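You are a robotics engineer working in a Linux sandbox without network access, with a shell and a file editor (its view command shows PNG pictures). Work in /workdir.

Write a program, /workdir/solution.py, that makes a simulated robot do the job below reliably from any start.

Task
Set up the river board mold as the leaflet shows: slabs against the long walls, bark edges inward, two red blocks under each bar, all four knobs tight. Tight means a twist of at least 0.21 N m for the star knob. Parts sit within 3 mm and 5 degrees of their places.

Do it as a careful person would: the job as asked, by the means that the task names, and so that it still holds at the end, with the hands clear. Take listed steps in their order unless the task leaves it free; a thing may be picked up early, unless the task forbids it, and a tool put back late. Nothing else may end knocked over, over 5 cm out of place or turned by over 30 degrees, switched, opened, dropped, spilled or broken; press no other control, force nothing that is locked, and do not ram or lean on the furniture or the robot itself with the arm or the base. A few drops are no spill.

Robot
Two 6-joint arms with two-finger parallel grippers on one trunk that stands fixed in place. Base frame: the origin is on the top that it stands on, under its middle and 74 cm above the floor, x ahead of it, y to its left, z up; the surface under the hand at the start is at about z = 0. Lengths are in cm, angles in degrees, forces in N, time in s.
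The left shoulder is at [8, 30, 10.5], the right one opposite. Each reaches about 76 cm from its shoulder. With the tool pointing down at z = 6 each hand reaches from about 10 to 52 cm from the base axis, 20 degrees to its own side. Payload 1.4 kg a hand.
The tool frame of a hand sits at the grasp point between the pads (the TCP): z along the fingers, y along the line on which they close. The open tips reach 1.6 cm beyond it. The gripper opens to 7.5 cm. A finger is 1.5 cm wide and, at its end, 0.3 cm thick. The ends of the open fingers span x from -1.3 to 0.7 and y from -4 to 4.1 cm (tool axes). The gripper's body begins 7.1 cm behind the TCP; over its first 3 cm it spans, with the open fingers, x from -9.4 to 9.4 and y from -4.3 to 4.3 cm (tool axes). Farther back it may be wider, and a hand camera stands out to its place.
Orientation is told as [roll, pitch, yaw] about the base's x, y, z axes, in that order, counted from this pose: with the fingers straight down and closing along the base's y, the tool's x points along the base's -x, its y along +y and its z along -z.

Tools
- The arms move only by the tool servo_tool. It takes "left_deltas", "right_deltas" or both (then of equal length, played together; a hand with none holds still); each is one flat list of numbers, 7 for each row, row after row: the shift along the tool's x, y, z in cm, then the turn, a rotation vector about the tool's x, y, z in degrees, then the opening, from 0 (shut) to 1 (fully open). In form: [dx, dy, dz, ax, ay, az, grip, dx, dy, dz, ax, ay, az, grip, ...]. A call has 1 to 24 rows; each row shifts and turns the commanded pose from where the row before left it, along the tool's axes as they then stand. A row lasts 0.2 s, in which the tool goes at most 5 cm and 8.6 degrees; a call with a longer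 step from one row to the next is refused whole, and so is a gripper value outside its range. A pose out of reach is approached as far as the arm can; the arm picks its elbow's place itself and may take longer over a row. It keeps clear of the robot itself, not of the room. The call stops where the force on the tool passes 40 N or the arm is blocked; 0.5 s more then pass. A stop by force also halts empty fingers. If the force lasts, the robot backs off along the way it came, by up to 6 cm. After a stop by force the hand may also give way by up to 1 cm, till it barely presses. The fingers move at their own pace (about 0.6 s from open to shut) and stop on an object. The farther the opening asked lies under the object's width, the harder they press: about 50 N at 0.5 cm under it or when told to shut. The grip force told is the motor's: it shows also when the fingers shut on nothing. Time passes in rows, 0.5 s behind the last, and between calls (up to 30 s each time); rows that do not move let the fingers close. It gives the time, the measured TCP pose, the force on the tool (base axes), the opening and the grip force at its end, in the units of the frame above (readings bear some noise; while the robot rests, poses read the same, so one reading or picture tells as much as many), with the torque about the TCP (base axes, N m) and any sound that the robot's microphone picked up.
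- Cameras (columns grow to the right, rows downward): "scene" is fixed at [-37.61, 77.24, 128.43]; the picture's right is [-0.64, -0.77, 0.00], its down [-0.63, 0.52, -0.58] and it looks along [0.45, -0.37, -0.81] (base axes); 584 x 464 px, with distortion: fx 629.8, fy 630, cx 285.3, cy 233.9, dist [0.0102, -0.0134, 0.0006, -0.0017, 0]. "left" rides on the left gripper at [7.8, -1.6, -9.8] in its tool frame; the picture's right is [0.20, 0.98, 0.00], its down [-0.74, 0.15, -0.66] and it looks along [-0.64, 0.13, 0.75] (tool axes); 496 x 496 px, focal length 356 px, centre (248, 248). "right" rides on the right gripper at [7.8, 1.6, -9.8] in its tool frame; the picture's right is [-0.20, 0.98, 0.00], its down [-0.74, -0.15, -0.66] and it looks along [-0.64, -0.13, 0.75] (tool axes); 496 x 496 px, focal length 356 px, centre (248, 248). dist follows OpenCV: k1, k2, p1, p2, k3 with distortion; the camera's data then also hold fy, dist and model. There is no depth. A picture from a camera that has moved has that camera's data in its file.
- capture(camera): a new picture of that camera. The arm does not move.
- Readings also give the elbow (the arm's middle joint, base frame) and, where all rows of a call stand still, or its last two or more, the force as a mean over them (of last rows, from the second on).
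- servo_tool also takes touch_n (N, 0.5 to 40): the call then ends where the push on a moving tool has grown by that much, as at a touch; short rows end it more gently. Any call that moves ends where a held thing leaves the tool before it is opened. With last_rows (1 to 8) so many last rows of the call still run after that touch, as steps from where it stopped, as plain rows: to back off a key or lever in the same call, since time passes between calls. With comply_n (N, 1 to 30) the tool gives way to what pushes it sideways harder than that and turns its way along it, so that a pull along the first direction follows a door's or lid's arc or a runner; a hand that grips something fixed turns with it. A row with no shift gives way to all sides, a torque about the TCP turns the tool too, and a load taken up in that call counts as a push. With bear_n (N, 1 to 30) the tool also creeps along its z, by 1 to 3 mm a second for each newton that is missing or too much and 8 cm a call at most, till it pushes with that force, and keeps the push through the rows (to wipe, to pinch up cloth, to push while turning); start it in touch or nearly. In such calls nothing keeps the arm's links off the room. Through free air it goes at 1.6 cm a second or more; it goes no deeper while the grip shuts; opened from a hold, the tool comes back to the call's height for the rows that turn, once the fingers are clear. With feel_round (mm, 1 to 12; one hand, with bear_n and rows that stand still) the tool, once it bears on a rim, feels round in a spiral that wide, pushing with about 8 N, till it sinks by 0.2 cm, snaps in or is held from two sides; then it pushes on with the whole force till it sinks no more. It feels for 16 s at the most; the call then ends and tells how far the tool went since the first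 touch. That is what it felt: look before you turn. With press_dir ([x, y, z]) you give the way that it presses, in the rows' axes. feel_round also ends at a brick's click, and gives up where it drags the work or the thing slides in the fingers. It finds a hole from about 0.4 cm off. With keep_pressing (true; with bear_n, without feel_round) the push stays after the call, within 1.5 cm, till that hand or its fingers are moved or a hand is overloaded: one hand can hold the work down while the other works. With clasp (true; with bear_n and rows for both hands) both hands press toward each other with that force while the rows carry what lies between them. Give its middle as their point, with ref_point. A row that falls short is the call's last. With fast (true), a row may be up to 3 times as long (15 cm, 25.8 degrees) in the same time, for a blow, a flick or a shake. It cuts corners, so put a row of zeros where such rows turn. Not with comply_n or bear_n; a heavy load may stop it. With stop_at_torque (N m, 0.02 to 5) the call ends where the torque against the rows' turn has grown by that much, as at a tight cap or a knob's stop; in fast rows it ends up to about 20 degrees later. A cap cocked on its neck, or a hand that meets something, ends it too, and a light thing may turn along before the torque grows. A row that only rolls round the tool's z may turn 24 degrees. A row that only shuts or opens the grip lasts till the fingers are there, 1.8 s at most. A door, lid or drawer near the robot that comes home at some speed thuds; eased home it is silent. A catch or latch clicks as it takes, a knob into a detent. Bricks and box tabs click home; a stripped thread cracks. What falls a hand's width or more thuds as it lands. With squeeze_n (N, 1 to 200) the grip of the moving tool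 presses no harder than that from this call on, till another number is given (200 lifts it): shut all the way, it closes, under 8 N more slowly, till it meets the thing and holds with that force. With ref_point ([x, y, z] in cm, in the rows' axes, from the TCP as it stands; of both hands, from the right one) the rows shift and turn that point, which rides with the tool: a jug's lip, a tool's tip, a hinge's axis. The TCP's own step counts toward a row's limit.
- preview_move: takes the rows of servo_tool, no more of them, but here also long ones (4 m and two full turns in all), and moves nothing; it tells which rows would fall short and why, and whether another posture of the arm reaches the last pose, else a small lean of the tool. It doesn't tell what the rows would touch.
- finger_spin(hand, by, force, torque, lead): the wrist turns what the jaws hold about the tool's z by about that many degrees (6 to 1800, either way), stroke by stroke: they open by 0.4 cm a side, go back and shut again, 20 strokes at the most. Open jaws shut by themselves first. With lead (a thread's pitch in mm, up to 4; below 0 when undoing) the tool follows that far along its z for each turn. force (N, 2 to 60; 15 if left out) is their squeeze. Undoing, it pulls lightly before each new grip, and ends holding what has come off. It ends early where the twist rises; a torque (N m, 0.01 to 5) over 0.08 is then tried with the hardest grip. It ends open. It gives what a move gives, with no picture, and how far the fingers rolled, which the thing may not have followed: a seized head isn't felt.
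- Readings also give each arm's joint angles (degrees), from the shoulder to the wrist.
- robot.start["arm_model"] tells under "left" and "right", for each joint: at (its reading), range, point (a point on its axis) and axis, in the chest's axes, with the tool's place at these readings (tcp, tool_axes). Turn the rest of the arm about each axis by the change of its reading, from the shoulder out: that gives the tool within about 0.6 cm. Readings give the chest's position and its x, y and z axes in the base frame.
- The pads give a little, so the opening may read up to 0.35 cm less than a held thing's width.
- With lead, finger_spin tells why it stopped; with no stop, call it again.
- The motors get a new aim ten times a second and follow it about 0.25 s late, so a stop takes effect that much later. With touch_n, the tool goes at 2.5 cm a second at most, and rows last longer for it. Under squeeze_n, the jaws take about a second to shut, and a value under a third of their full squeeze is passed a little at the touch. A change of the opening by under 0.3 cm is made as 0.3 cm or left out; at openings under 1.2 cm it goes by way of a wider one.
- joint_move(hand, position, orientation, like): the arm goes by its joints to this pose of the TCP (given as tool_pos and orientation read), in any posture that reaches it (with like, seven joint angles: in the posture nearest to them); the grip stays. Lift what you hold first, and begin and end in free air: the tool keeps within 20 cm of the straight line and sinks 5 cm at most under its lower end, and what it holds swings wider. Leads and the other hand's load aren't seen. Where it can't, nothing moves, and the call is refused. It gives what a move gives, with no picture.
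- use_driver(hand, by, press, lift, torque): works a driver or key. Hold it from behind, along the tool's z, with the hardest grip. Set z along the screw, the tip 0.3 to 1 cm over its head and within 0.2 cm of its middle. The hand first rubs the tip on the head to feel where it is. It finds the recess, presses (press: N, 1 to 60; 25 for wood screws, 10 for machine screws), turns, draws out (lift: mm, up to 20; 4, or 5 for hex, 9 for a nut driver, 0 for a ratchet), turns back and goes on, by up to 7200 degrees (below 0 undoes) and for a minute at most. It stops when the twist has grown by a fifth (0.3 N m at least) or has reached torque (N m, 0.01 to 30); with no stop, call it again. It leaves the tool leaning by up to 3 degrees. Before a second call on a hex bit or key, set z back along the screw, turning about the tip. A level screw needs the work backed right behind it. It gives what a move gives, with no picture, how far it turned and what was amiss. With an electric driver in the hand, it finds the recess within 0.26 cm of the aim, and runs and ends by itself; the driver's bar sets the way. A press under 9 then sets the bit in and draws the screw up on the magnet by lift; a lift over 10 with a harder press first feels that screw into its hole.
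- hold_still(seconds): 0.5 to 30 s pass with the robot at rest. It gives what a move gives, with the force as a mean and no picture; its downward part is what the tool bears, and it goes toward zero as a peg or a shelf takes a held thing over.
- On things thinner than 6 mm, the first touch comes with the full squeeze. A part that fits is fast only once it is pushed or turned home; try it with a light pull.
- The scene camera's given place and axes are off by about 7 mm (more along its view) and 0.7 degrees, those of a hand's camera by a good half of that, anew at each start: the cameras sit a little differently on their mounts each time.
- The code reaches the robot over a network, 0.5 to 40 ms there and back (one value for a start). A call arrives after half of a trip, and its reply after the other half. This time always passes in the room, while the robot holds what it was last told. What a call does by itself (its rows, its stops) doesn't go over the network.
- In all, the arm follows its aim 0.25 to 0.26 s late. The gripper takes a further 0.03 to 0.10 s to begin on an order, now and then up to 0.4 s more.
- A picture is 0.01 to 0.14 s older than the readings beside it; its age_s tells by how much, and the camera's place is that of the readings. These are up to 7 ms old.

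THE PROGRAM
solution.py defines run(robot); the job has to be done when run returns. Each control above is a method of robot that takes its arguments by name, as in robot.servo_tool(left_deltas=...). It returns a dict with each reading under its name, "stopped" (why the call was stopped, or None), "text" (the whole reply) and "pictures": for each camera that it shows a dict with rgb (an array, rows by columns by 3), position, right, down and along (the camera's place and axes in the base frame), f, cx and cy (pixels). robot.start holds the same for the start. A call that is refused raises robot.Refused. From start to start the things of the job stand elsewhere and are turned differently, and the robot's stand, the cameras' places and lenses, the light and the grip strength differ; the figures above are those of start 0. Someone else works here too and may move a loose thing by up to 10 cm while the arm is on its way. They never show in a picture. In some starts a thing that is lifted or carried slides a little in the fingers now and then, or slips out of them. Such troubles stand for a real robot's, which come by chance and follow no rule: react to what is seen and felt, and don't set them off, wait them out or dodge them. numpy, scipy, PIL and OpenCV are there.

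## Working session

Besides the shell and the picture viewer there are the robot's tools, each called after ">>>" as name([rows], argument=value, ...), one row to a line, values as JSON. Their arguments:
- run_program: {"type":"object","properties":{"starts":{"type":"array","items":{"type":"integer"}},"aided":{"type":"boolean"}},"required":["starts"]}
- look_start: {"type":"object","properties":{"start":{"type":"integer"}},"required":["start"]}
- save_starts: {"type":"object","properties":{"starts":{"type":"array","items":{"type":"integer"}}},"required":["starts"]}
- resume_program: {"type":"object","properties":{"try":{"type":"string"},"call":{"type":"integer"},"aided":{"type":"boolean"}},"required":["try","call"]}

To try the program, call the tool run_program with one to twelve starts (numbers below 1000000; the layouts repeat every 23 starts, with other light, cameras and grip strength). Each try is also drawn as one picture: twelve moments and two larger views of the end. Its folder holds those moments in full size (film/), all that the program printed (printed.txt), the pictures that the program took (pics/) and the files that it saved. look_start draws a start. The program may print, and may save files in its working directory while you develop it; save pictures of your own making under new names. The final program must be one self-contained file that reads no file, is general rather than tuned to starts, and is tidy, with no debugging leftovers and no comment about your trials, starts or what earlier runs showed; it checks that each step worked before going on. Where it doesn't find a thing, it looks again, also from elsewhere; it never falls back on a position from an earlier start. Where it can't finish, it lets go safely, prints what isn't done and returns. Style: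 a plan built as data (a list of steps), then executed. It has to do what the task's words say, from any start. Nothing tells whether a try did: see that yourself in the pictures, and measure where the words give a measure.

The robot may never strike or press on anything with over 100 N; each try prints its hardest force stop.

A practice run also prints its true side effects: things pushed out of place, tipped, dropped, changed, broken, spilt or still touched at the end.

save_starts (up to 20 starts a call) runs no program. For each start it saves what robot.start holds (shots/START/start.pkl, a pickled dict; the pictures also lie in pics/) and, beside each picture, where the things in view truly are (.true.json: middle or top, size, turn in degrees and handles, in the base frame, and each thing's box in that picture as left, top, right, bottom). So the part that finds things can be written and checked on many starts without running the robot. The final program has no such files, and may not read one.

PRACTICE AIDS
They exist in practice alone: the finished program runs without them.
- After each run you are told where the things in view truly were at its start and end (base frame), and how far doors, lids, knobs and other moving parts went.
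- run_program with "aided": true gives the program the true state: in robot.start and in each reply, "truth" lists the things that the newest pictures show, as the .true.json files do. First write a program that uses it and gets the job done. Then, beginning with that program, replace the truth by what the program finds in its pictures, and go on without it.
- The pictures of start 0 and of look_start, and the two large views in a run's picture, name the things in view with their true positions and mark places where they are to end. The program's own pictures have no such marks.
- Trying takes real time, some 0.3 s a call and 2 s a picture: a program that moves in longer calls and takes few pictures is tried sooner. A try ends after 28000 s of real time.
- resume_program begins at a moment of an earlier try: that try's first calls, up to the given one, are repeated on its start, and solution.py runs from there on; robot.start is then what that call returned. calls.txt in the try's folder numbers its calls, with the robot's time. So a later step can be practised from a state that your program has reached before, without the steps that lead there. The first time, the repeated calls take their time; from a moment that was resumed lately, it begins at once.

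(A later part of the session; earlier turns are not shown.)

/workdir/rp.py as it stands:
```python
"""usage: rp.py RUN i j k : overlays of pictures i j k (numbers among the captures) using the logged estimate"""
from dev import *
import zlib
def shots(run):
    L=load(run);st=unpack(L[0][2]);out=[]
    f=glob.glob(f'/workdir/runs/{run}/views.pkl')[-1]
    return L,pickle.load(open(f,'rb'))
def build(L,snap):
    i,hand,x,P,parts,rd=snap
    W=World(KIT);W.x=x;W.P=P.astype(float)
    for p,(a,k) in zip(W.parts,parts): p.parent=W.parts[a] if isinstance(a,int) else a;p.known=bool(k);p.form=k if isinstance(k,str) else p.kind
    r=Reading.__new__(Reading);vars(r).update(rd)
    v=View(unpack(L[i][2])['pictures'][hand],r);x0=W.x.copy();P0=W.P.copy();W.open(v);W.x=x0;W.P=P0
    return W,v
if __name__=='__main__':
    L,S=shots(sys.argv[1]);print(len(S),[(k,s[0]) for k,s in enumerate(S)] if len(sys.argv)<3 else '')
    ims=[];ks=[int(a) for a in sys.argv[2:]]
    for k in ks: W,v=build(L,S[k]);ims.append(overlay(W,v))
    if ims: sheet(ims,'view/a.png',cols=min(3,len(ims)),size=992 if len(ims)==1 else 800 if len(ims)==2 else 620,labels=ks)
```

```bash
cd /workdir; ls; wc -l src/*.py; cat build.sh; cat wrap.py
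```

```text
__pycache__
build.sh
collect.py
dev.py
e1.py
e2.py
e3.py
e4.py
e5.py
e6.py
e7.py
ed.py
kin.py
lg.sh
m1.py
m2.py
pics
rp.py
runs
sheet.py
shots
solution.py
src
src_bak1
src_bak2
src_bak3
start0
t1.py
t10.py
t11.py
t12.py
t13.py
t14.py
t15.py
t16.py
t17.py
t18.py
t19.py
t2.py
t20.py
t21.py
t22.py
t23.py
t24.py
t25.py
t26.py
t27.py
t28.py
t29.py
t3.py
t30.py
t31.py
t32.py
t33.py
t34.py
t35.py
t36.py
t37.py
t38.py
t39.py
t4.py
t40.py
t41.py
t5.py
t6.py
t7.py
t8.py
t9.py
tab.py
tri.py
view
wrap.py
x1.py
x2.py
x3.py
x4.py
x5.py
x6.py
x7.py
x8.py
x_survey.py
  130 src/p1_geometry.py
  173 src/p2_shapes.py
  343 src/p3_world.py
  130 src/p4_find.py
  144 src/p5_arm.py
  181 src/p6_plan.py
  518 src/p7_work.py
   62 src/p8_run.py
 1681 total
#!/bin/sh
# usage: build.sh [extra.py] [RUN CALL]  -> dev build ;  build.sh final
cd /workdir
if [ "$1" = final ]; then cat src/p*.py | grep -v '#DEV$' > solution.py
else
  cat src/p*.py $1 > solution.py
  if [ -n "$2" ]; then echo "RESUME=($3,'$(base64 -w0 runs/$2/state_$3.pkl)')" >> solution.py; fi
  cat wrap.py >> solution.py
fi
python3 -m py_compile solution.py && wc -l solution.py


# ======== DEV WRAPPER
import pickle as _pk, time as _tm, traceback as _tb
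def _pack(r):
    r=dict(r);r.pop('truth',None) if False else None
    if r.get('pictures'): r['pictures']={k:dict(p,rgb=cv2.imencode('.png',p['rgb'])[1]) for k,p in r['pictures'].items()}
    return r
class _Log:
    def __init__(s,robot): s.robot=robot;s.start=robot.start;s.Refused=robot.Refused;s.log=[('start',{},_pack(robot.start))];s.t=0
    def __getattr__(s,name):
        def f(**k):
            t=_tm.time()
            try: r=getattr(s.robot,name)(**k)
            except s.Refused as e: s.log.append((name,k,str(e)));raise
            s.t+=_tm.time()-t;s.log.append((name,k,_pack(r)));return r
        return f
_run=run
def run(robot):
    L=_Log(robot);t=_tm.time()
    try: _run(L)
    except SystemExit: pass
    except Exception: print(_tb.format_exc()[-500:])
    _flush();_pk.dump(_VIEWS,open('views.pkl','wb'));_pk.dump(L.log,open('log.pkl','wb'))
    print('calls',len(L.log),'pics',sum(l[0]=='capture' for l in L.log),'real %.0f robot %.0f'%(_tm.time()-t,L.t))
    _print(' | '.join(_SUM if len(_SUM)<13 else _SUM[:8]+['...%d'%len(_SUM)]+_SUM[-4:]))
_SUM=[];_lines=[];_print=print
def print(*a,**k):
    """everything goes to full.txt; only the last lines reach the tool's reply"""
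    t=' '.join(map(str,a));open('full.txt','a').write(t+'\n')
    if not t.startswith(' '): _SUM.append(t[:110])
# ---- checkpoints for resume_program
RESUME=globals().get('RESUME')
def checkpoint(shop,tag=''):
    W=shop.world;n=len(shop.robot.log)-1+_BASE[0]
    ix=lambda p: W.parts.index(p) if isinstance(p,Part) else p
    S=dict(x=W.x,P=W.P,parts=[(ix(p.parent),p.known,p.seat,{k:v for k,v in vars(p).items() if k not in('parent','known','seat','shape','slot','kind')}) for p in W.parts],room={k:v for k,v in vars(shop.room).items() if k!='grid'},
           arms={h:dict(aim=a.aim,opening=a.opening,held=ix(a.held),grasp=a.grasp,chain=vars(a.chain),reading=vars(a.reading)) for h,a in shop.arms.items()})
    import zlib;open('state_%d.pkl'%n,'wb').write(zlib.compress(_pk.dumps(S)))
    print(' == checkpoint',n,tag,'t=%.0f'%next(l[2]['time_s'] for l in shop.robot.log[::-1] if isinstance(l[2],dict) and 'time_s' in l[2]))
_BASE=[0]
def restore(robot,blob):
    import zlib;S=_pk.loads(zlib.decompress(blob))
    shop=Workshop.__new__(Workshop);shop.robot=robot;W=shop.world=World(KIT);shop.room=Room();vars(shop.room).update(S['room'])
    W.x,W.P=S['x'],S['P'];px=lambda i: W.parts[i] if isinstance(i,int) else i
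    for p,(a,k,s,e) in zip(W.parts,S['parts']): p.parent,p.known,p.seat=px(a),k,s;vars(p).update(e)
    shop.arms={}
    for h,d in S['arms'].items():
        a=shop.arms[h]=Arm.__new__(Arm);a.robot,a.hand,a.world=robot,h,W
        a.chain=Chain.__new__(Chain);vars(a.chain).update(d['chain']);a.reading=Reading.__new__(Reading);vars(a.reading).update(d['reading'])
        a.grasp=d.get('grasp');a.aim,a.opening,a.held=d['aim'],d['opening'],px(d['held'])
    shop.left=shop.arms['left'];shop.planner=Planner(W,shop.room,shop.arms)
    return shop
if RESUME:
    import base64;_BASE[0]=RESUME[0];_W=Workshop
    def _new(robot):
        global Workshop
        Workshop=_W;s=restore(robot,base64.b64decode(RESUME[1]));s.survey=lambda:None;return s
    Workshop=_new
# ---- the estimate after each picture, for rp.py
_VIEWS=[];_PEND=[]
def _flush():
    while _PEND:
        i,arm,v=_PEND.pop();W=arm.world
        _VIEWS.append((i,arm.hand,W.x.copy(),W.P.astype('float32'),[(W.parts.index(p.parent) if isinstance(p.parent,Part) else p.parent,p.known and p.form) for p in W.parts],vars(v.reading)))
_pic,_play=Arm.picture,Arm.play
def _picture(self):
    _flush();v=_pic(self);_PEND.append((len(self.robot.log)-1,self,v));print('    [pic %d]'%len(_VIEWS));return v
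def _playing(self,*a,**k): _flush();return _play(self,*a,**k)
Arm.picture,Arm.play=_picture,_playing
# ---- truth, in aided runs
_NAMES={'mold base':'base','long white wall':'long wall','yellow end wall':'end wall','clamp bar':'bar','dark walnut slab':'walnut slab','pale maple slab':'maple slab','red block':'block','star knob':'knob'}
def _things(r):
    T=r.get('truth') if isinstance(r,dict) else None
    return (T['things'] if isinstance(T,dict) else T) or []
def TRU(shop,part,goal):
    T=_things(shop.robot.log[-1][2]);b=[t for l in shop.robot.log[::-1][:60] for t in _things(l[2]) if t['name']=='mold base']
    c=[t for t in T if _NAMES.get(t['name'])==part.kind]
    if not b or not c: return ''
    B=pose(*b[0]['centre'][:2],0,yaw=rad(b[0]['yaw']))
    B=min((B,B@pose(yaw=np.pi)),key=lambda A:apart(A,shop.world.place(shop.world.base))[1])
    return 'true',min((10*(carry(inverse(B@goal),t['centre'])-[0,0,part.shape.height/2]) for t in c),key=np.linalg.norm)
def FINAL(shop): pass
```

```bash
cd /workdir; cat src/p1*.py src/p2*.py src/p3*.py
```

```text
"""Sets up the river board mold: long walls, end walls, slabs, blocks, bars and knobs.

Lengths are in cm, angles in radians unless a name says otherwise, poses are 4 x 4 matrices.
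"""
import functools
import itertools
from collections import namedtuple

import cv2
import numpy as np
from scipy.spatial.transform import Rotation

rad = np.radians


# ---------------------------------------------------------------- poses

def turn(vector):
    """The rotation matrix of a rotation vector."""
    return cv2.Rodrigues(np.asarray(vector, float))[0]


def turn_vector(matrix):
    return Rotation.from_matrix(matrix).as_rotvec()


def pose(x=0.0, y=0.0, z=0.0, roll=0.0, pitch=0.0, yaw=0.0):
    cr, sr, cp, sp, cy, sy = np.cos(roll), np.sin(roll), np.cos(pitch), np.sin(pitch), np.cos(yaw), np.sin(yaw)
    return np.array([[cy * cp, cy * sp * sr - sy * cr, cy * sp * cr + sy * sr, x],
                     [sy * cp, sy * sp * sr + cy * cr, sy * sp * cr - cy * sr, y],
                     [-sp, cp * sr, cp * cr, z],
                     [0, 0, 0, 1.0]])


def numbers(T):
    """The arguments of pose() that give T."""
    return np.array([*T[:3, 3], np.arctan2(T[2, 1], T[2, 2]), -np.arcsin(np.clip(T[2, 0], -1, 1)), heading(T)])


def heading(T):
    return np.arctan2(T[1, 0], T[0, 0])


def frame(matrix, origin):
    T = np.eye(4)
    T[:3, :3], T[:3, 3] = matrix, origin
    return T


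def inverse(T):
    return frame(T[:3, :3].T, -T[:3, :3].T @ T[:3, 3])


def carry(T, points):
    return np.asarray(points) @ T[:3, :3].T + T[:3, 3]


def raised(T, height):
    return pose(z=height) @ T


def hinge(point, axis, angle):
    matrix = turn(axis * angle)
    return frame(matrix, point - matrix @ point)


def blend(A, B, share):
    matrix = A[:3, :3] @ turn(share * turn_vector(A[:3, :3].T @ B[:3, :3]))
    return frame(matrix, A[:3, 3] + share * (B[:3, 3] - A[:3, 3]))


def apart(A, B):
    """The distance and the angle between two poses."""
    return np.linalg.norm(A[:3, 3] - B[:3, 3]), np.linalg.norm(turn_vector(A[:3, :3].T @ B[:3, :3]))


def wrap(angle, period=2 * np.pi):
    return (angle + period / 2) % period - period / 2


def cross(a, b):
    return a[..., [1, 2, 0]] * b[..., [2, 0, 1]] - a[..., [2, 0, 1]] * b[..., [1, 2, 0]]


DOWN = np.diag([-1.0, 1.0, -1.0, 1.0])


class Chain:
    """The kinematics of one arm, from the robot's own model."""

    JOINTS = [0, 1, 3, 4, 5, 6]

    def __init__(self, start, hand):
        model, chest = start["arm_model"][hand], np.array(start["chest position"])
        self.home = rad(np.array(model["at"])[self.JOINTS])
        self.limits = rad(np.array(model["range"])[self.JOINTS])
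        self.points = np.array(model["point"])[self.JOINTS] + chest
        axes = np.array(model["axis"])[self.JOINTS]
        self.axes = axes / np.linalg.norm(axes, axis=1, keepdims=True)
        self.tool = frame(Rotation.from_matrix(np.array(model["tool_axes"]).T).as_matrix(), model["tcp"] + chest)
        self.foot = self.points[0, :2]

    def forward(self, q):
        """The tool's pose, and a point and the axis of each joint."""
        T, points, axes = np.eye(4), np.empty((6, 3)), np.empty((6, 3))
        for i in range(6):
            points[i], axes[i] = carry(T, self.points[i]), T[:3, :3] @ self.axes[i]
            T = T @ hinge(self.points[i], self.axes[i], q[i] - self.home[i])
        return T @ self.tool, points, axes

    def bearing(self, point):
        return np.arctan2(point[1] - self.foot[1], point[0] - self.foot[0])

    def solve(self, T, near=None):
        """The joint angles for a tool pose, and the room that they leave (below 0: out of reach)."""
        bearing = self.bearing(T[:2, 3])
        spin = wrap(heading(T @ DOWN) - bearing)
        q = np.r_[bearing * self.axes[0, 2], self.home[1:5], spin * self.axes[5, 2]] if near is None else near.copy()
        for _ in range(25):
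            now, points, axes = self.forward(q)
            miss = np.r_[T[:3, 3] - now[:3, 3], 20 * cv2.Rodrigues(T[:3, :3] @ now[:3, :3].T)[0].ravel()]
            if np.linalg.norm(miss) < 0.005:
                q[5] = wrap(q[5])
                return q, np.minimum(q - self.limits[:, 0], self.limits[:, 1] - q).min()
            J = np.hstack([cross(axes, now[:3, 3] - points), 20 * axes]).T
            step = np.linalg.solve(J.T @ J + 0.3 * np.eye(6), J.T @ miss)
            q += step * min(1, 0.5 / np.abs(step).max())
        return q, -1.0


# ---------------------------------------------------------------- the kit

PLATE_TOP, SLAB_TOP, WALL_TOP, SHOULDER, BAR_TOP, STUD_TOP = 2.2, 4.0, 5.2, 5.75, 6.2, 7.6
STUD_X, STUD_Y = 6.0, 7.0
WALL_FACE = 5.7
SLOT_X = 11.5
SLAB_BACK = 2.1
BLOCK_Y = 3.9

Prism = namedtuple("Prism", "outline bottom top")


def shares(count):
    """The middles of about that many equal pieces of the unit interval."""
    count = max(1, round(count))
    return (np.arange(count) + 0.5) / count


def box(length, width):
    return np.array([[-1, -1], [1, -1], [1, 1], [-1, 1]]) * [length / 2, width / 2]


def ring(radius, x=0.0, y=0.0, count=20):
    angles = np.arange(count) * 2 * np.pi / count
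    return np.c_[x + radius * np.cos(angles), y + radius * np.sin(angles)]


class Shape:
    """Upright prisms with holes in the first one's top, and points along their edges."""

    def __init__(self, prisms, holes=(), period=np.pi):
        self.prisms, self.period = prisms, period
        self.outline, self.height = prisms[0].outline, prisms[0].top
        self.low, self.high = self.outline.min(axis=0), self.outline.max(axis=0)
        self.round = period < np.pi
        self.blocks = np.array([[[*p.outline.min(axis=0), p.bottom], [*p.outline.max(axis=0), p.top]] for p in prisms])
        rows = []
        for index, prism in enumerate(prisms):
            rows += self._rim(prism.outline, prism.top, index, False)
            rows += self._rim(prism.outline, prism.bottom, index, True)
            rows += self._corners(prism, index)
        for hole in holes:
            rows += self._rim(hole[::-1], self.height, 0, False)
        self.points, self.tangents, self.fronts, self.backs, self.owner = map(np.array, zip(*rows))

    @staticmethod
    def _sides(outline):
        sides = np.roll(outline, -1, axis=0) - outline
        lengths = np.linalg.norm(sides, axis=1)
        along = np.c_[sides / lengths[:, None], np.zeros(len(sides))]
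        return sides, lengths, along, np.c_[along[:, 1], -along[:, 0], along[:, 2]]

    def _rim(self, outline, z, index, lower):
        """An edge point shows when its front normal faces the camera and its back normal does not."""
        rows = []
        for start, side, length, along, normal in zip(outline, *self._sides(outline)):
            for share in shares(length / 0.45):
                rows.append(([*(start + share * side), z], along, normal if lower else [0, 0, 1], [0, 0, -1], index))
        return rows

    def _corners(self, prism, index):
        _, _, along, normals = self._sides(prism.outline)
        heights = prism.bottom + shares((prism.top - prism.bottom) / 0.4) * (prism.top - prism.bottom)
        return [([*corner, z], [0, 0, 1], normals[a], normals[b], index)
                for i, corner in enumerate(prism.outline) if cross(along[i - 1], along[i])[2] > 0
                for a, b in ((i - 1, i), (i, i - 1)) for z in heights]


def wall_outline():
    notch = [(-12.17, -1.3), (-12.17, -0.6), (-10.83, -0.6), (-10.83, -1.3)]
    return np.array([(-13.5, -1.3), *notch, *[(-x, y) for x, y in notch[::-1]], (13.5, -1.3), (13.5, 1.3), (-13.5, 1.3)])


def slab_outline(*waves):
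    """The sawn edge lies on y = SLAB_BACK, the bark edge on the side of -y."""
    xs = np.linspace(-10.7, 10.7, 45)
    widths = 3.72 + sum(size * np.sin(rate * xs + phase) for size, rate, phase in waves)
    return np.r_[np.c_[xs, SLAB_BACK - widths], [[10.7, SLAB_BACK], [-10.7, SLAB_BACK]]]


def star_outline():
    angles = np.arange(36) * np.pi / 18
    radii = 1.525 + 0.14 * np.cos(6 * angles) + 0.025 * np.cos(12 * angles)
    return np.c_[radii * np.cos(angles), radii * np.sin(angles)]


# Rounded edges make the small parts look a little smaller than they are.
SHAPES = {
    "base": Shape([Prism(box(30, 20), 0, PLATE_TOP)]
                  + [Prism(ring(0.4, x, y, 12), PLATE_TOP, STUD_TOP - 0.08)
                     for x in (-STUD_X, STUD_X) for y in (-STUD_Y, STUD_Y)]),
    "long wall": Shape([Prism(wall_outline(), 0, 3.0)], [ring(0.48, x, 0, 14) for x in (-STUD_X, STUD_X)], 2 * np.pi),
    "end wall": Shape([Prism(box(12.54, 1.145), 0.03, 2.97)]),
    "walnut slab": Shape([Prism(slab_outline((0.38, 0.48, -2.78), (0.15, 1.17, -2.38)), 0, 1.8)], period=2 * np.pi),
    "maple slab": Shape([Prism(slab_outline((0.41, 0.45, -0.27), (0.15, 1.17, 2.66)), 0, 1.8)], period=2 * np.pi),
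    "block": Shape([Prism(ring(1.16, count=48), 0.04, 1.16)], period=0),
    "bar": Shape([Prism(box(16.97, 2.17), 0.015, 0.985)], [ring(0.48, x, 0, 14) for x in (-STUD_Y, STUD_Y)]),
    "knob": Shape([Prism(star_outline(), 0.65, 1.9)], [ring(0.41, count=12)], np.pi / 3),
    "fallen long wall": Shape([Prism(box(27, 3.0), 0, 2.6)]),
    "fallen end wall": Shape([Prism(box(12.54, 2.94), 0.03, 1.17)]),
}

# How a part is held: its width there, the fingertips' height over its bottom, and the point between them.
# Its ledges are the heights over its seat at which it may catch: on a stud's tip or shoulder, or on the walls.
Handling = namedtuple("Handling", "width tip middle ledges")
HANDLING = {
    "long wall": Handling(2.6, 0.8, (0, 0), (STUD_TOP - PLATE_TOP, SHOULDER - PLATE_TOP)),
    "end wall": Handling(1.2, 0.8, (0, 0), (WALL_TOP - PLATE_TOP,)),
    "walnut slab": Handling(3.33, 0.4, (1.3, 0.43), (WALL_TOP - PLATE_TOP,)),
    "maple slab": Handling(3.67, 0.4, (0.35, 0.27), (WALL_TOP - PLATE_TOP,)),
    "block": Handling(2.4, 0.3, (0, 0), (0.0,)),
    "bar": Handling(2.2, 0.27, (0, 0), (STUD_TOP - WALL_TOP, SHOULDER - WALL_TOP)),
    "knob": Handling(3.0, 0.5, (0, 0), (STUD_TOP - BAR_TOP,)),
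    "fallen long wall": Handling(3.0, 1.5, (0, 0), ()),
    "fallen end wall": Handling(3.0, 0.8, (0, 0), ()),
}

# How far a part that lies on its side has to be tipped to fall upright.
TIPPING = {"fallen long wall": rad(62), "fallen end wall": rad(73)}

# Cross sections of a finger in the tool frame: z, back x, front x, and inner and outer y beyond the opening.
FINGER = np.array([[1.55, -0.6, 0.6, 0.0, 0.25], [-1.3, -2.9, 0.8, 0.0, 0.65],
                   [-4.3, -6.2, 1.1, 0.1, 1.7], [-6.5, -9.4, 1.2, 0.2, 2.3]])
FINGER_TIP = FINGER[0, 0]
FULLY_OPEN = 7.5

# The outlines that the open left fingers show to their camera, in the tool frame. The right hand mirrors them.
FINGER_OUTLINES = ([(0.95, -5.49, -4.43), (0.5, -4.56, -1.28), (0.5, -4.45, -0.93), (0.55, -4.02, 1.38),
                    (0.55, -3.95, 1.56), (0.55, -3.72, 1.48), (-0.44, -3.72, 1.55), (-0.82, -3.71, 1.25),
                    (-4.05, -3.90, -2.0)],
                   [(1.18, 5.36, -5.27), (1.1, 5.07, -4.2), (0.98, 4.2, -1.75), (0.95, 4.11, -1.33),
                    (0.66, 3.98, 1.27), (0.66, 3.86, 1.44), (0.6, 3.67, 1.4), (-0.64, 3.8, 1.6),
                    (-2.09, 3.82, 0.02), (-5.24, 4.1, -3.26)])


class FingerShape:
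    """The points of the finger outlines, in the form that a Shape gives them."""

    def __init__(self, hand):
        lines = [carry(DOWN, line) * [1, 1 if hand == "left" else -1, 1] for line in FINGER_OUTLINES]
        rows = [(a + share * (b - a), (b - a) / np.linalg.norm(b - a)) for line in lines
                for a, b in zip(line, line[1:]) for share in shares(np.linalg.norm(b - a) / 0.25)]
        self.points, self.tangents = map(np.array, zip(*rows))
        self.fronts, self.backs = np.tile([[0, 0, 1.0]], (len(rows), 1)), np.tile([[0, 0, -1.0]], (len(rows), 1))
        self.owner = np.zeros(len(rows))


SHAPES.update({hand + " fingers": FingerShape(hand) for hand in ("left", "right")})


def gripper_hulls(opening):
    """The corners of the convex pieces of the fingers and of their rail, in the tool frame."""
    hulls = [np.array(list(itertools.product((-9.4, 1.2), (-5.0, 5.0), (-9.0, -6.9))))]
    for side in (-1, 1):
        rings = [[(x, side * (opening / 2 + y), z) for x in (back, front) for y in (inner, outer)]
                 for z, back, front, inner, outer in FINGER]
        hulls += [np.array(a + b) for a, b in zip(rings, rings[1:])]
    return hulls


@functools.lru_cache(maxsize=64)
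def gripper_balls(hand, opening):
    """Balls that cover the fingers, their rail, the camera and the wrist: middles in the tool frame, and radii."""
    balls = [(x, y, -7.6, 0.9) for x in np.linspace(-8.8, 0.6, 8) for y in np.linspace(-4.5, 4.5, 7)]
    balls += [(-4.4, 0, z, 3.6) for z in (-11, -14, -17, -20, -23)]
    balls += [(x, -1.6 if hand == "left" else 1.6, z, radius) for x, z, radius in ((8.3, -10.3, 2.3), (4.5, -11.5, 1.6))]
    for z in np.linspace(FINGER_TIP, FINGER[-1, 0], 12):
        back, front, inner, outer = (np.interp(-z, -FINGER[:, 0], column) for column in FINGER.T[1:])
        balls += [(x, side * (opening / 2 + y), z, 0) for x in np.linspace(back, front, int((front - back) / 0.8) + 2)
                  for y in (inner, outer) for side in (-1, 1)]
    return np.array(balls)[:, :3], np.array(balls)[:, 3]


# ---------------------------------------------------------------- pictures and the estimate of the world

class Reading:
    """What the motors of one arm tell."""

    def __init__(self, reply, hand, chain):
        self.hand = hand
        self.tool = pose(*reply[hand + "_tool_pos"], *rad(reply[hand + "_orientation"])) @ DOWN
        self.q = rad(np.array(reply[hand + "_joint angles"])[Chain.JOINTS])
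        self.opening = reply[hand + "_grip_width"]
        self.squeeze = reply[hand + "_grasp_force"]
        self.force = np.array(reply[hand + "_ft_force"])
        _, self.points, self.axes = chain.forward(self.q)


def colour_masks(rgb):
    """Where a picture has the colour of the table and of each kind of part. The fingers serve as a grey card."""
    logs = np.log(cv2.GaussianBlur(rgb.astype(np.float32), (0, 0), 0.9) + 4)
    tints = logs - logs[..., 1:2]
    red, _, blue = np.moveaxis(tints - np.median(tints[400:460, 20:-20], axis=(0, 1)), 2, 0)
    table = (blue - red > 0.25) & (blue - red < 1.0) & (blue > 0.1) & (blue < 0.5)
    light = np.exp(logs[..., 1] - np.median(logs[table, 1] if table.sum() > 3000 else logs[..., 1]))
    grey = ~table & (np.abs(red) < 0.2) & (np.abs(blue) < 0.25)
    dark = ~table & (light < 0.85) & (np.abs(red) < 0.3) & (np.abs(blue) < 0.35)
    wood = (red > 0.02) & (red < 0.55) & (blue > -0.65) & (red - blue > 0.2)
    masks = {"table": table, "base": grey & (light > 0.7), "long wall": grey & (light > 1.0),
             "bar": grey & (light > 0.7), "end wall": (blue < -0.7) & (red < 0.5),
             "walnut slab": wood & (light < 1.15) | dark, "maple slab": wood & (light > 0.95),
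             "block": (red > 0.45) & (blue > -0.55), "knob": dark & grey, "white": grey & (light > 1.2)}
< truncated lines 333-354 >
...d(pixels).astype(np.int32)), value)

    def sample(self, image, pixels, outside=0):
        pixels = pixels.astype(np.float32)
        return cv2.remap(image, pixels[..., 0], pixels[..., 1], cv2.INTER_LINEAR, borderValue=outside)

    def edges(self, sight, reach):
        """Along each point's normal, the strength and the exact offset of the picture's edges, pixel by pixel."""
        offsets = np.arange(-reach - 2, reach + 3)
        line = sight.pixels[:, None] + sight.normals[:, None] * offsets[None, :, None]
        beside = sight.normals[:, None, ::-1] * [-1, 1]
        tone = sum(self.sample(self.tone, line + k * beside) for k in (-1.2, 0, 1.2)) / 3
        slope = np.linalg.norm(tone[:, 2:] - tone[:, :-2], axis=2)
        before, here, after = slope[:, :-2], slope[:, 1:-1], slope[:, 2:]
        peak = (here >= before) & (here > after) & (self.sample(self.clear, line[:, 2:-2]) > 0)
        hollow = sight.outer[:, None] * self.sample(self.colours["table"], line[:, 2:-2] + 3 * sight.normals[:, None])
        shift = 0.5 * (before - after) / np.minimum(before - 2 * here + after, -1e-6)
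        return peak * (1 - 0.8 * hollow) * here ** 2 / (here ** 2 + 0.55 ** 2), offsets[2:-2] + np.clip(shift, -0.5, 0.5)


class Part:
    """A thing of the kit. Its pose counts from its parent: None (the table), the base, or a hand's name.

    Its form is its kind while it stands upright.
    """

    def __init__(self, kind, slot, parent=None):
        self.kind, self.form, self.slot, self.parent = kind, kind, slot, parent
        self.forms = [form for form in (kind, "fallen " + kind) if form in SHAPES]
        self.known, self.seat, self.turned, self.done = False, None, 0.0, False

    @property
    def shape(self):
        return SHAPES[self.form]

    @property
    def handling(self):
        return HANDLING[self.form]


# Edge points in a picture. The normals of outer ones point into a loose part, where the table cannot show.
Sight = namedtuple("Sight", "pixels normals outer jacobian")

# Spreads of an arm's errors: joint offsets, give under gravity, the foot's mount and the camera's mount.
ARM_SPREAD = np.r_[rad([0.7, 1.0, 1.2, 2.0, 2.0, 5.0]), rad([1.0, 1.0, 1.5]),
                   [0.5, 0.5, 0.3], rad([1.0, 1.0]), [0.3] * 3, rad([0.35] * 3)]
GLANCE_SPREAD = np.r_[[0.13] * 3, rad([0.35] * 3)]


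class World:
    """A Kalman filter over the errors of the arms and cameras and the poses of all parts."""

    def __init__(self, kinds):
        spreads = []

        def slot(spread):
            spreads.extend(spread)
            return np.arange(len(spreads) - len(spread), len(spreads))

        self.slots = {"left": slot(ARM_SPREAD), "right": slot(ARM_SPREAD)}
        self.glance = slot(GLANCE_SPREAD)
        self.parts = [Part(kind, slot(np.zeros(6))) for kind in kinds]
        self.base = self.parts[0]
        self.x, self.P = np.zeros(len(spreads)), np.diag(np.square(spreads))
        self.random = np.random.default_rng(1)

    def reset(self, slot, values, spread):
        self.x[slot] = values
        self.P[slot, :] = self.P[:, slot] = 0
        self.loosen(slot, spread)

    def loosen(self, slot, spread):
        self.P[slot, slot] += np.square(spread)

    def put(self, part, parent, T, spread):
        part.parent, part.known = parent, True
        self.reset(part.slot, numbers(T), spread)

    def arm_error(self, hand, points, axes, x):
        """The motion that takes the tool from where it is read to where it is."""
        values = x[self.slots[hand]]
        angles = values[:6].copy()
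        angles[1:4] += values[6:9] * cross(axes[1:4], points[5] - points[1:4])[:, 2] / 30
        T = pose(*(points[0] + values[9:12]), *values[12:14]) @ pose(*-points[0])
        for point, axis, angle in zip(points, axes, angles):
            T = T @ hinge(point, axis, angle)
        return T

    def tool(self, reading, x=None):
        x = self.x if x is None else x
        return self.arm_error(reading.hand, reading.points, reading.axes, x) @ reading.tool @ pose(*x[self.glance])

    def camera(self, view, x=None):
        x = self.x if x is None else x
        mount = inverse(view.reading.tool) @ view.told @ pose(*x[self.slots[view.reading.hand][-6:]])
        return self.tool(view.reading, x) @ mount

    def place(self, part, reading=None, x=None):
        """The pose of a part in the base frame; a held part needs the reading of its arm."""
        x = self.x if x is None else x
        T = pose(*x[part.slot])
        if isinstance(part.parent, str):
            return self.tool(reading, x) @ DOWN @ T
        return T if part.parent is None else self.place(part.parent, None, x) @ T

    def in_view(self, view):
        owners = (None, view.reading.hand, self.base if self.base.known else None)
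        return [part for part in self.parts if part.known and part.parent in owners]

    def open(self, view):
        """Begins the work on a picture: each has a small error of its own, and the gripper hides some of it."""
        self.reset(self.glance, 0, GLANCE_SPREAD)
        view.clear[:] = 1
        camera = inverse(self.tool(view.reading)) @ self.camera(view)
        for hull in gripper_hulls(view.reading.opening):
            view.paint(view.clear, camera, hull, 0)
        view.clear = cv2.erode(view.clear, np.ones((9, 9), np.uint8), borderValue=0)

    def twists(self, function, slot):
        """How a pose moves with each number of the state: velocity of the origin, then of the turn."""
        back, G = inverse(function(self.x)), np.zeros((6, len(self.x)))
        for i in slot:
            x = self.x.copy()
            x[i] += 1e-5
            D = (function(x) @ back - np.eye(4)) * 1e5
            G[:, i] = *D[:3, 3], D[2, 1], D[0, 2], D[1, 0]
        return G

    def constrain(self, function, slot, spread):
        """Takes in that a function of these numbers of the state is zero."""
        value, H = function(self.x), np.zeros(len(self.x))
        for i in slot:
            H[i] = (function(self.x + 1e-5 * (np.arange(len(H)) == i)) - value) * 1e5
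        gain = self.P @ H / (H @ self.P @ H + spread ** 2)
        self.x, self.P = self.x - gain * value, self.P - np.outer(gain, H @ self.P)

    def hidden(self, view, eye, points, part, owner):
        """Which of a part's points lie behind another prism."""
        hidden = np.zeros(len(points), bool)
        for other in self.in_view(view):
            T = inverse(self.place(other, view.reading))
            start = carry(T, points)
            ray = carry(T, eye) - start + 1e-9
            for index, (low, high) in enumerate(other.shape.blocks):
                a, b = (low + 0.04 - start) / ray, (high - 0.04 - start) / ray
                enter, leave = np.minimum(a, b).max(axis=1), np.maximum(a, b).min(axis=1)
                hidden |= (enter < leave) & (leave > 0.01) & (enter < 1) & ((other is not part) | (owner != index))
        return hidden

    def sight(self, view, parts):
        """The edge points that should show, and how each moves along its normal with the state."""
        camera = self.camera(view)
        eye = camera[:3, 3]
        own = np.r_[self.slots[view.reading.hand], self.glance]
        camera_twists = self.twists(lambda x: self.camera(view, x), own)
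        found = []
        for part in parts:
            shape, T = part.shape, self.place(part, view.reading)
            rays = carry(inverse(T), eye) - shape.points
            rays /= np.linalg.norm(rays, axis=1, keepdims=True)
            margin = np.where(shape.backs[:, 2] < 0, 0.06, 0)
            show = (np.sum(rays * shape.fronts, axis=1) > margin) & (np.sum(rays * shape.backs, axis=1) < 0)
            points = carry(T, shape.points)
            show &= carry(inverse(camera), points)[:, 2] > 3
            show &= view.sample(view.clear, view.project(camera, points)[None])[0] > 0
            show[show] = ~self.hidden(view, eye, points[show], part, shape.owner[show])
            points = points[show]
            local, pixels = carry(inverse(camera), points), view.project(camera, points)
            along = view.project(camera, points + 0.01 * shape.tangents[show] @ T[:3, :3].T) - pixels
            normals = along[:, ::-1] * [1, -1] / (np.linalg.norm(along, axis=1, keepdims=True) + 1e-12)
            slope = np.c_[normals, -np.sum(normals * local[:, :2], axis=1) / local[:, 2]] * view.f / local[:, 2:]
            slope = slope @ camera[:3, :3].T
            moved = np.r_[part.slot, own if isinstance(part.parent, str) else self.base.slot]
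            twists = self.twists(lambda x: self.place(part, view.reading, x), moved) - camera_twists
            outer = (part.parent is None) & (shape.tangents[show, 2] == 0) & (shape.owner[show] == 0)
            found.append((pixels, normals, outer, np.c_[slope, cross(points, slope)] @ twists))
        return Sight(*map(np.concatenate, zip(*found)))

    def search(self, view, sight, root):
        """The change of the state, in units of its spread, that lays most edge points on edges of the picture."""
        J = sight.jacobian @ root
        values, modes = np.linalg.eigh(J.T @ J / len(J))
        keep = max(1, np.sum(values > 0.1))
        modes, typical = modes[:, ::-1][:, :keep], np.sqrt(values[::-1][:keep])
        moves = J @ modes
        reach = int(np.clip(3 * np.linalg.norm(moves, axis=1).max(), 6, 70))
        strength, _ = view.edges(sight, reach)
        leverage = np.linalg.norm(moves / typical, axis=1) ** 1.5
        some = np.searchsorted(np.cumsum(leverage), (np.arange(200) + 0.5) / 200 * leverage.sum())
        moves, strength, rows = moves[some], strength[some].astype(np.float32), np.arange(len(some))
        guesses, scale = np.zeros((1, keep)), 1.1
        for blur in [b for b in (14, 10, 7, 5, 3.5, 2.5, 1.8, 1.3, 1.0) if b < max(0.6 * typical[0], 1.9)]:
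            span = np.arange(-int(3 * blur), int(3 * blur) + 1)
            padded = np.pad(strength, ((0, 0), (span[-1], span[-1])))
            score = np.max([np.exp(-0.5 * (s / blur) ** 2) * padded[:, i:i + strength.shape[1]]
                            for i, s in enumerate(span)], axis=0)
            score[:, [0, -1]] = 0
            for _ in range(2):
                children = np.repeat(guesses, 1800 // len(guesses), axis=0)
                guesses = np.r_[guesses, children + scale * self.random.standard_normal(children.shape)]
                columns = np.clip(np.rint(guesses @ moves.T).astype(int) + reach, 0, 2 * reach)
                merit = score[rows, columns].mean(axis=1) - 0.004 * np.sum(guesses ** 2, axis=1)
                guesses = guesses[np.argsort(-merit)[:60]]
                scale = np.minimum(0.5, 0.5 * blur / typical)
        return modes @ guesses[0]

    def match(self, view, parts, least=0.45, few=14):
        """Fits the parts' edges to the picture and returns the share that agrees (None if too few should show).

        The state takes the result over only when that share is at least the one asked for.
        """
        before = self.x.copy()
        sight = self.sight(view, parts)
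        if len(sight.pixels) < few:
            return None
        values, vectors = np.linalg.eigh(self.P)
        root = vectors[:, values > 1e-11] * np.sqrt(values[values > 1e-11])
        change = self.search(view, sight, root)
        for widths in ((3.0, 2.0, 1.5), (1.5, 1.0, 0.8, 0.8)):
            self.x = before + root @ change
            sight = self.sight(view, parts)
            if len(sight.pixels) < few:
                self.x = before
                return None
            J, start = sight.jacobian @ root, change
            strength, offsets = view.edges(sight, 9)
            rows = np.arange(len(J))
            for width in widths:
                misses = offsets - (J @ (change - start))[:, None]
                weights = strength * np.exp(-0.5 * (misses / width) ** 2)
                best = weights.argmax(axis=1)
                weight = weights[rows, best] / (1.0 + len(J) / 60)
                information = np.eye(len(change)) + J.T @ (J * weight[:, None])
                change = np.linalg.solve(information, J.T @ (weight * (offsets[rows, best] + J @ start)))
        leverage = np.sum(J @ np.linalg.inv(np.eye(len(change)) + J.T @ J / 60) * J, axis=1) ** 0.75 + 1e-9
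        share = np.average(np.max((strength > 0.25) * (np.abs(misses) < 1.3), axis=1), weights=leverage)
        if share < least:
            self.x = before
        else:
            self.x, self.P = before + root @ change, root @ np.linalg.solve(information, root.T)
        return share

    def follow(self, view, parts, spreads, least):
        """Matches parts of which the first may have moved, by the least of these spreads that explains the picture.

        Tells whether they show (None if too little of them should).
        """
        x, P = self.x.copy(), self.P.copy()
        best, shown = (least, x, P), None
        for spread in spreads:
            self.x, self.P = x.copy(), P.copy()
            self.loosen(parts[0].slot, spread)
            share = self.match(view, parts, least)
            print('   follow',parts[0].kind,share and round(share,2),spread[0])  #DEV
            if share is not None:
                if share >= best[0] + 0.07 * bool(shown):
                    best = (share, self.x, self.P)
                shown = best[1] is not x
                if share > 0.88:
                    break
        _, self.x, self.P = best
        return shown

    def match_fingers(self, view):
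        """Finds how the camera sits on its mount from the open fingers in its picture."""
        hand = view.reading.hand
        self.open(view)
        view.clear[:] = 1
        return self.match(view, [Part(hand + " fingers", np.arange(0), hand)], least=0.55)

    def propose(self, view, part, T, spread):
        """Puts a part where this picture seems to show it: that place shares the camera's error."""
        G = self.twists(lambda x: self.camera(view, x), np.r_[self.slots[view.reading.hand], self.glance])
        ray, shifts = T[:3, 3] - self.camera(view)[:3, 3], G[:3].T + cross(G[3:].T, T[:3, 3])
        J = np.vstack([(shifts - shifts[:, 2:] * ray / ray[2]).T, 0 * G[3:5], G[5]])
        self.put(part, None, T, spread)
        A = np.eye(len(self.x))
        A[part.slot] += J
        self.P = A @ self.P @ A.T

    def choose(self, view, part, poses, spread, least):
        """Tries a part at each of these poses, and keeps the one that fits the picture best, if any fits."""
        best = before = (least, self.x.copy(), self.P.copy(), part.parent, part.known)
        for T in poses:
            self.x, self.P = before[1].copy(), before[2].copy()
            self.propose(view, part, T, spread)
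            share = self.match(view, [part]) or 0
            if share > best[0]:
                best = (share, self.x, self.P, None, True)
        _, self.x, self.P, part.parent, part.known = best
        return best is not before
```

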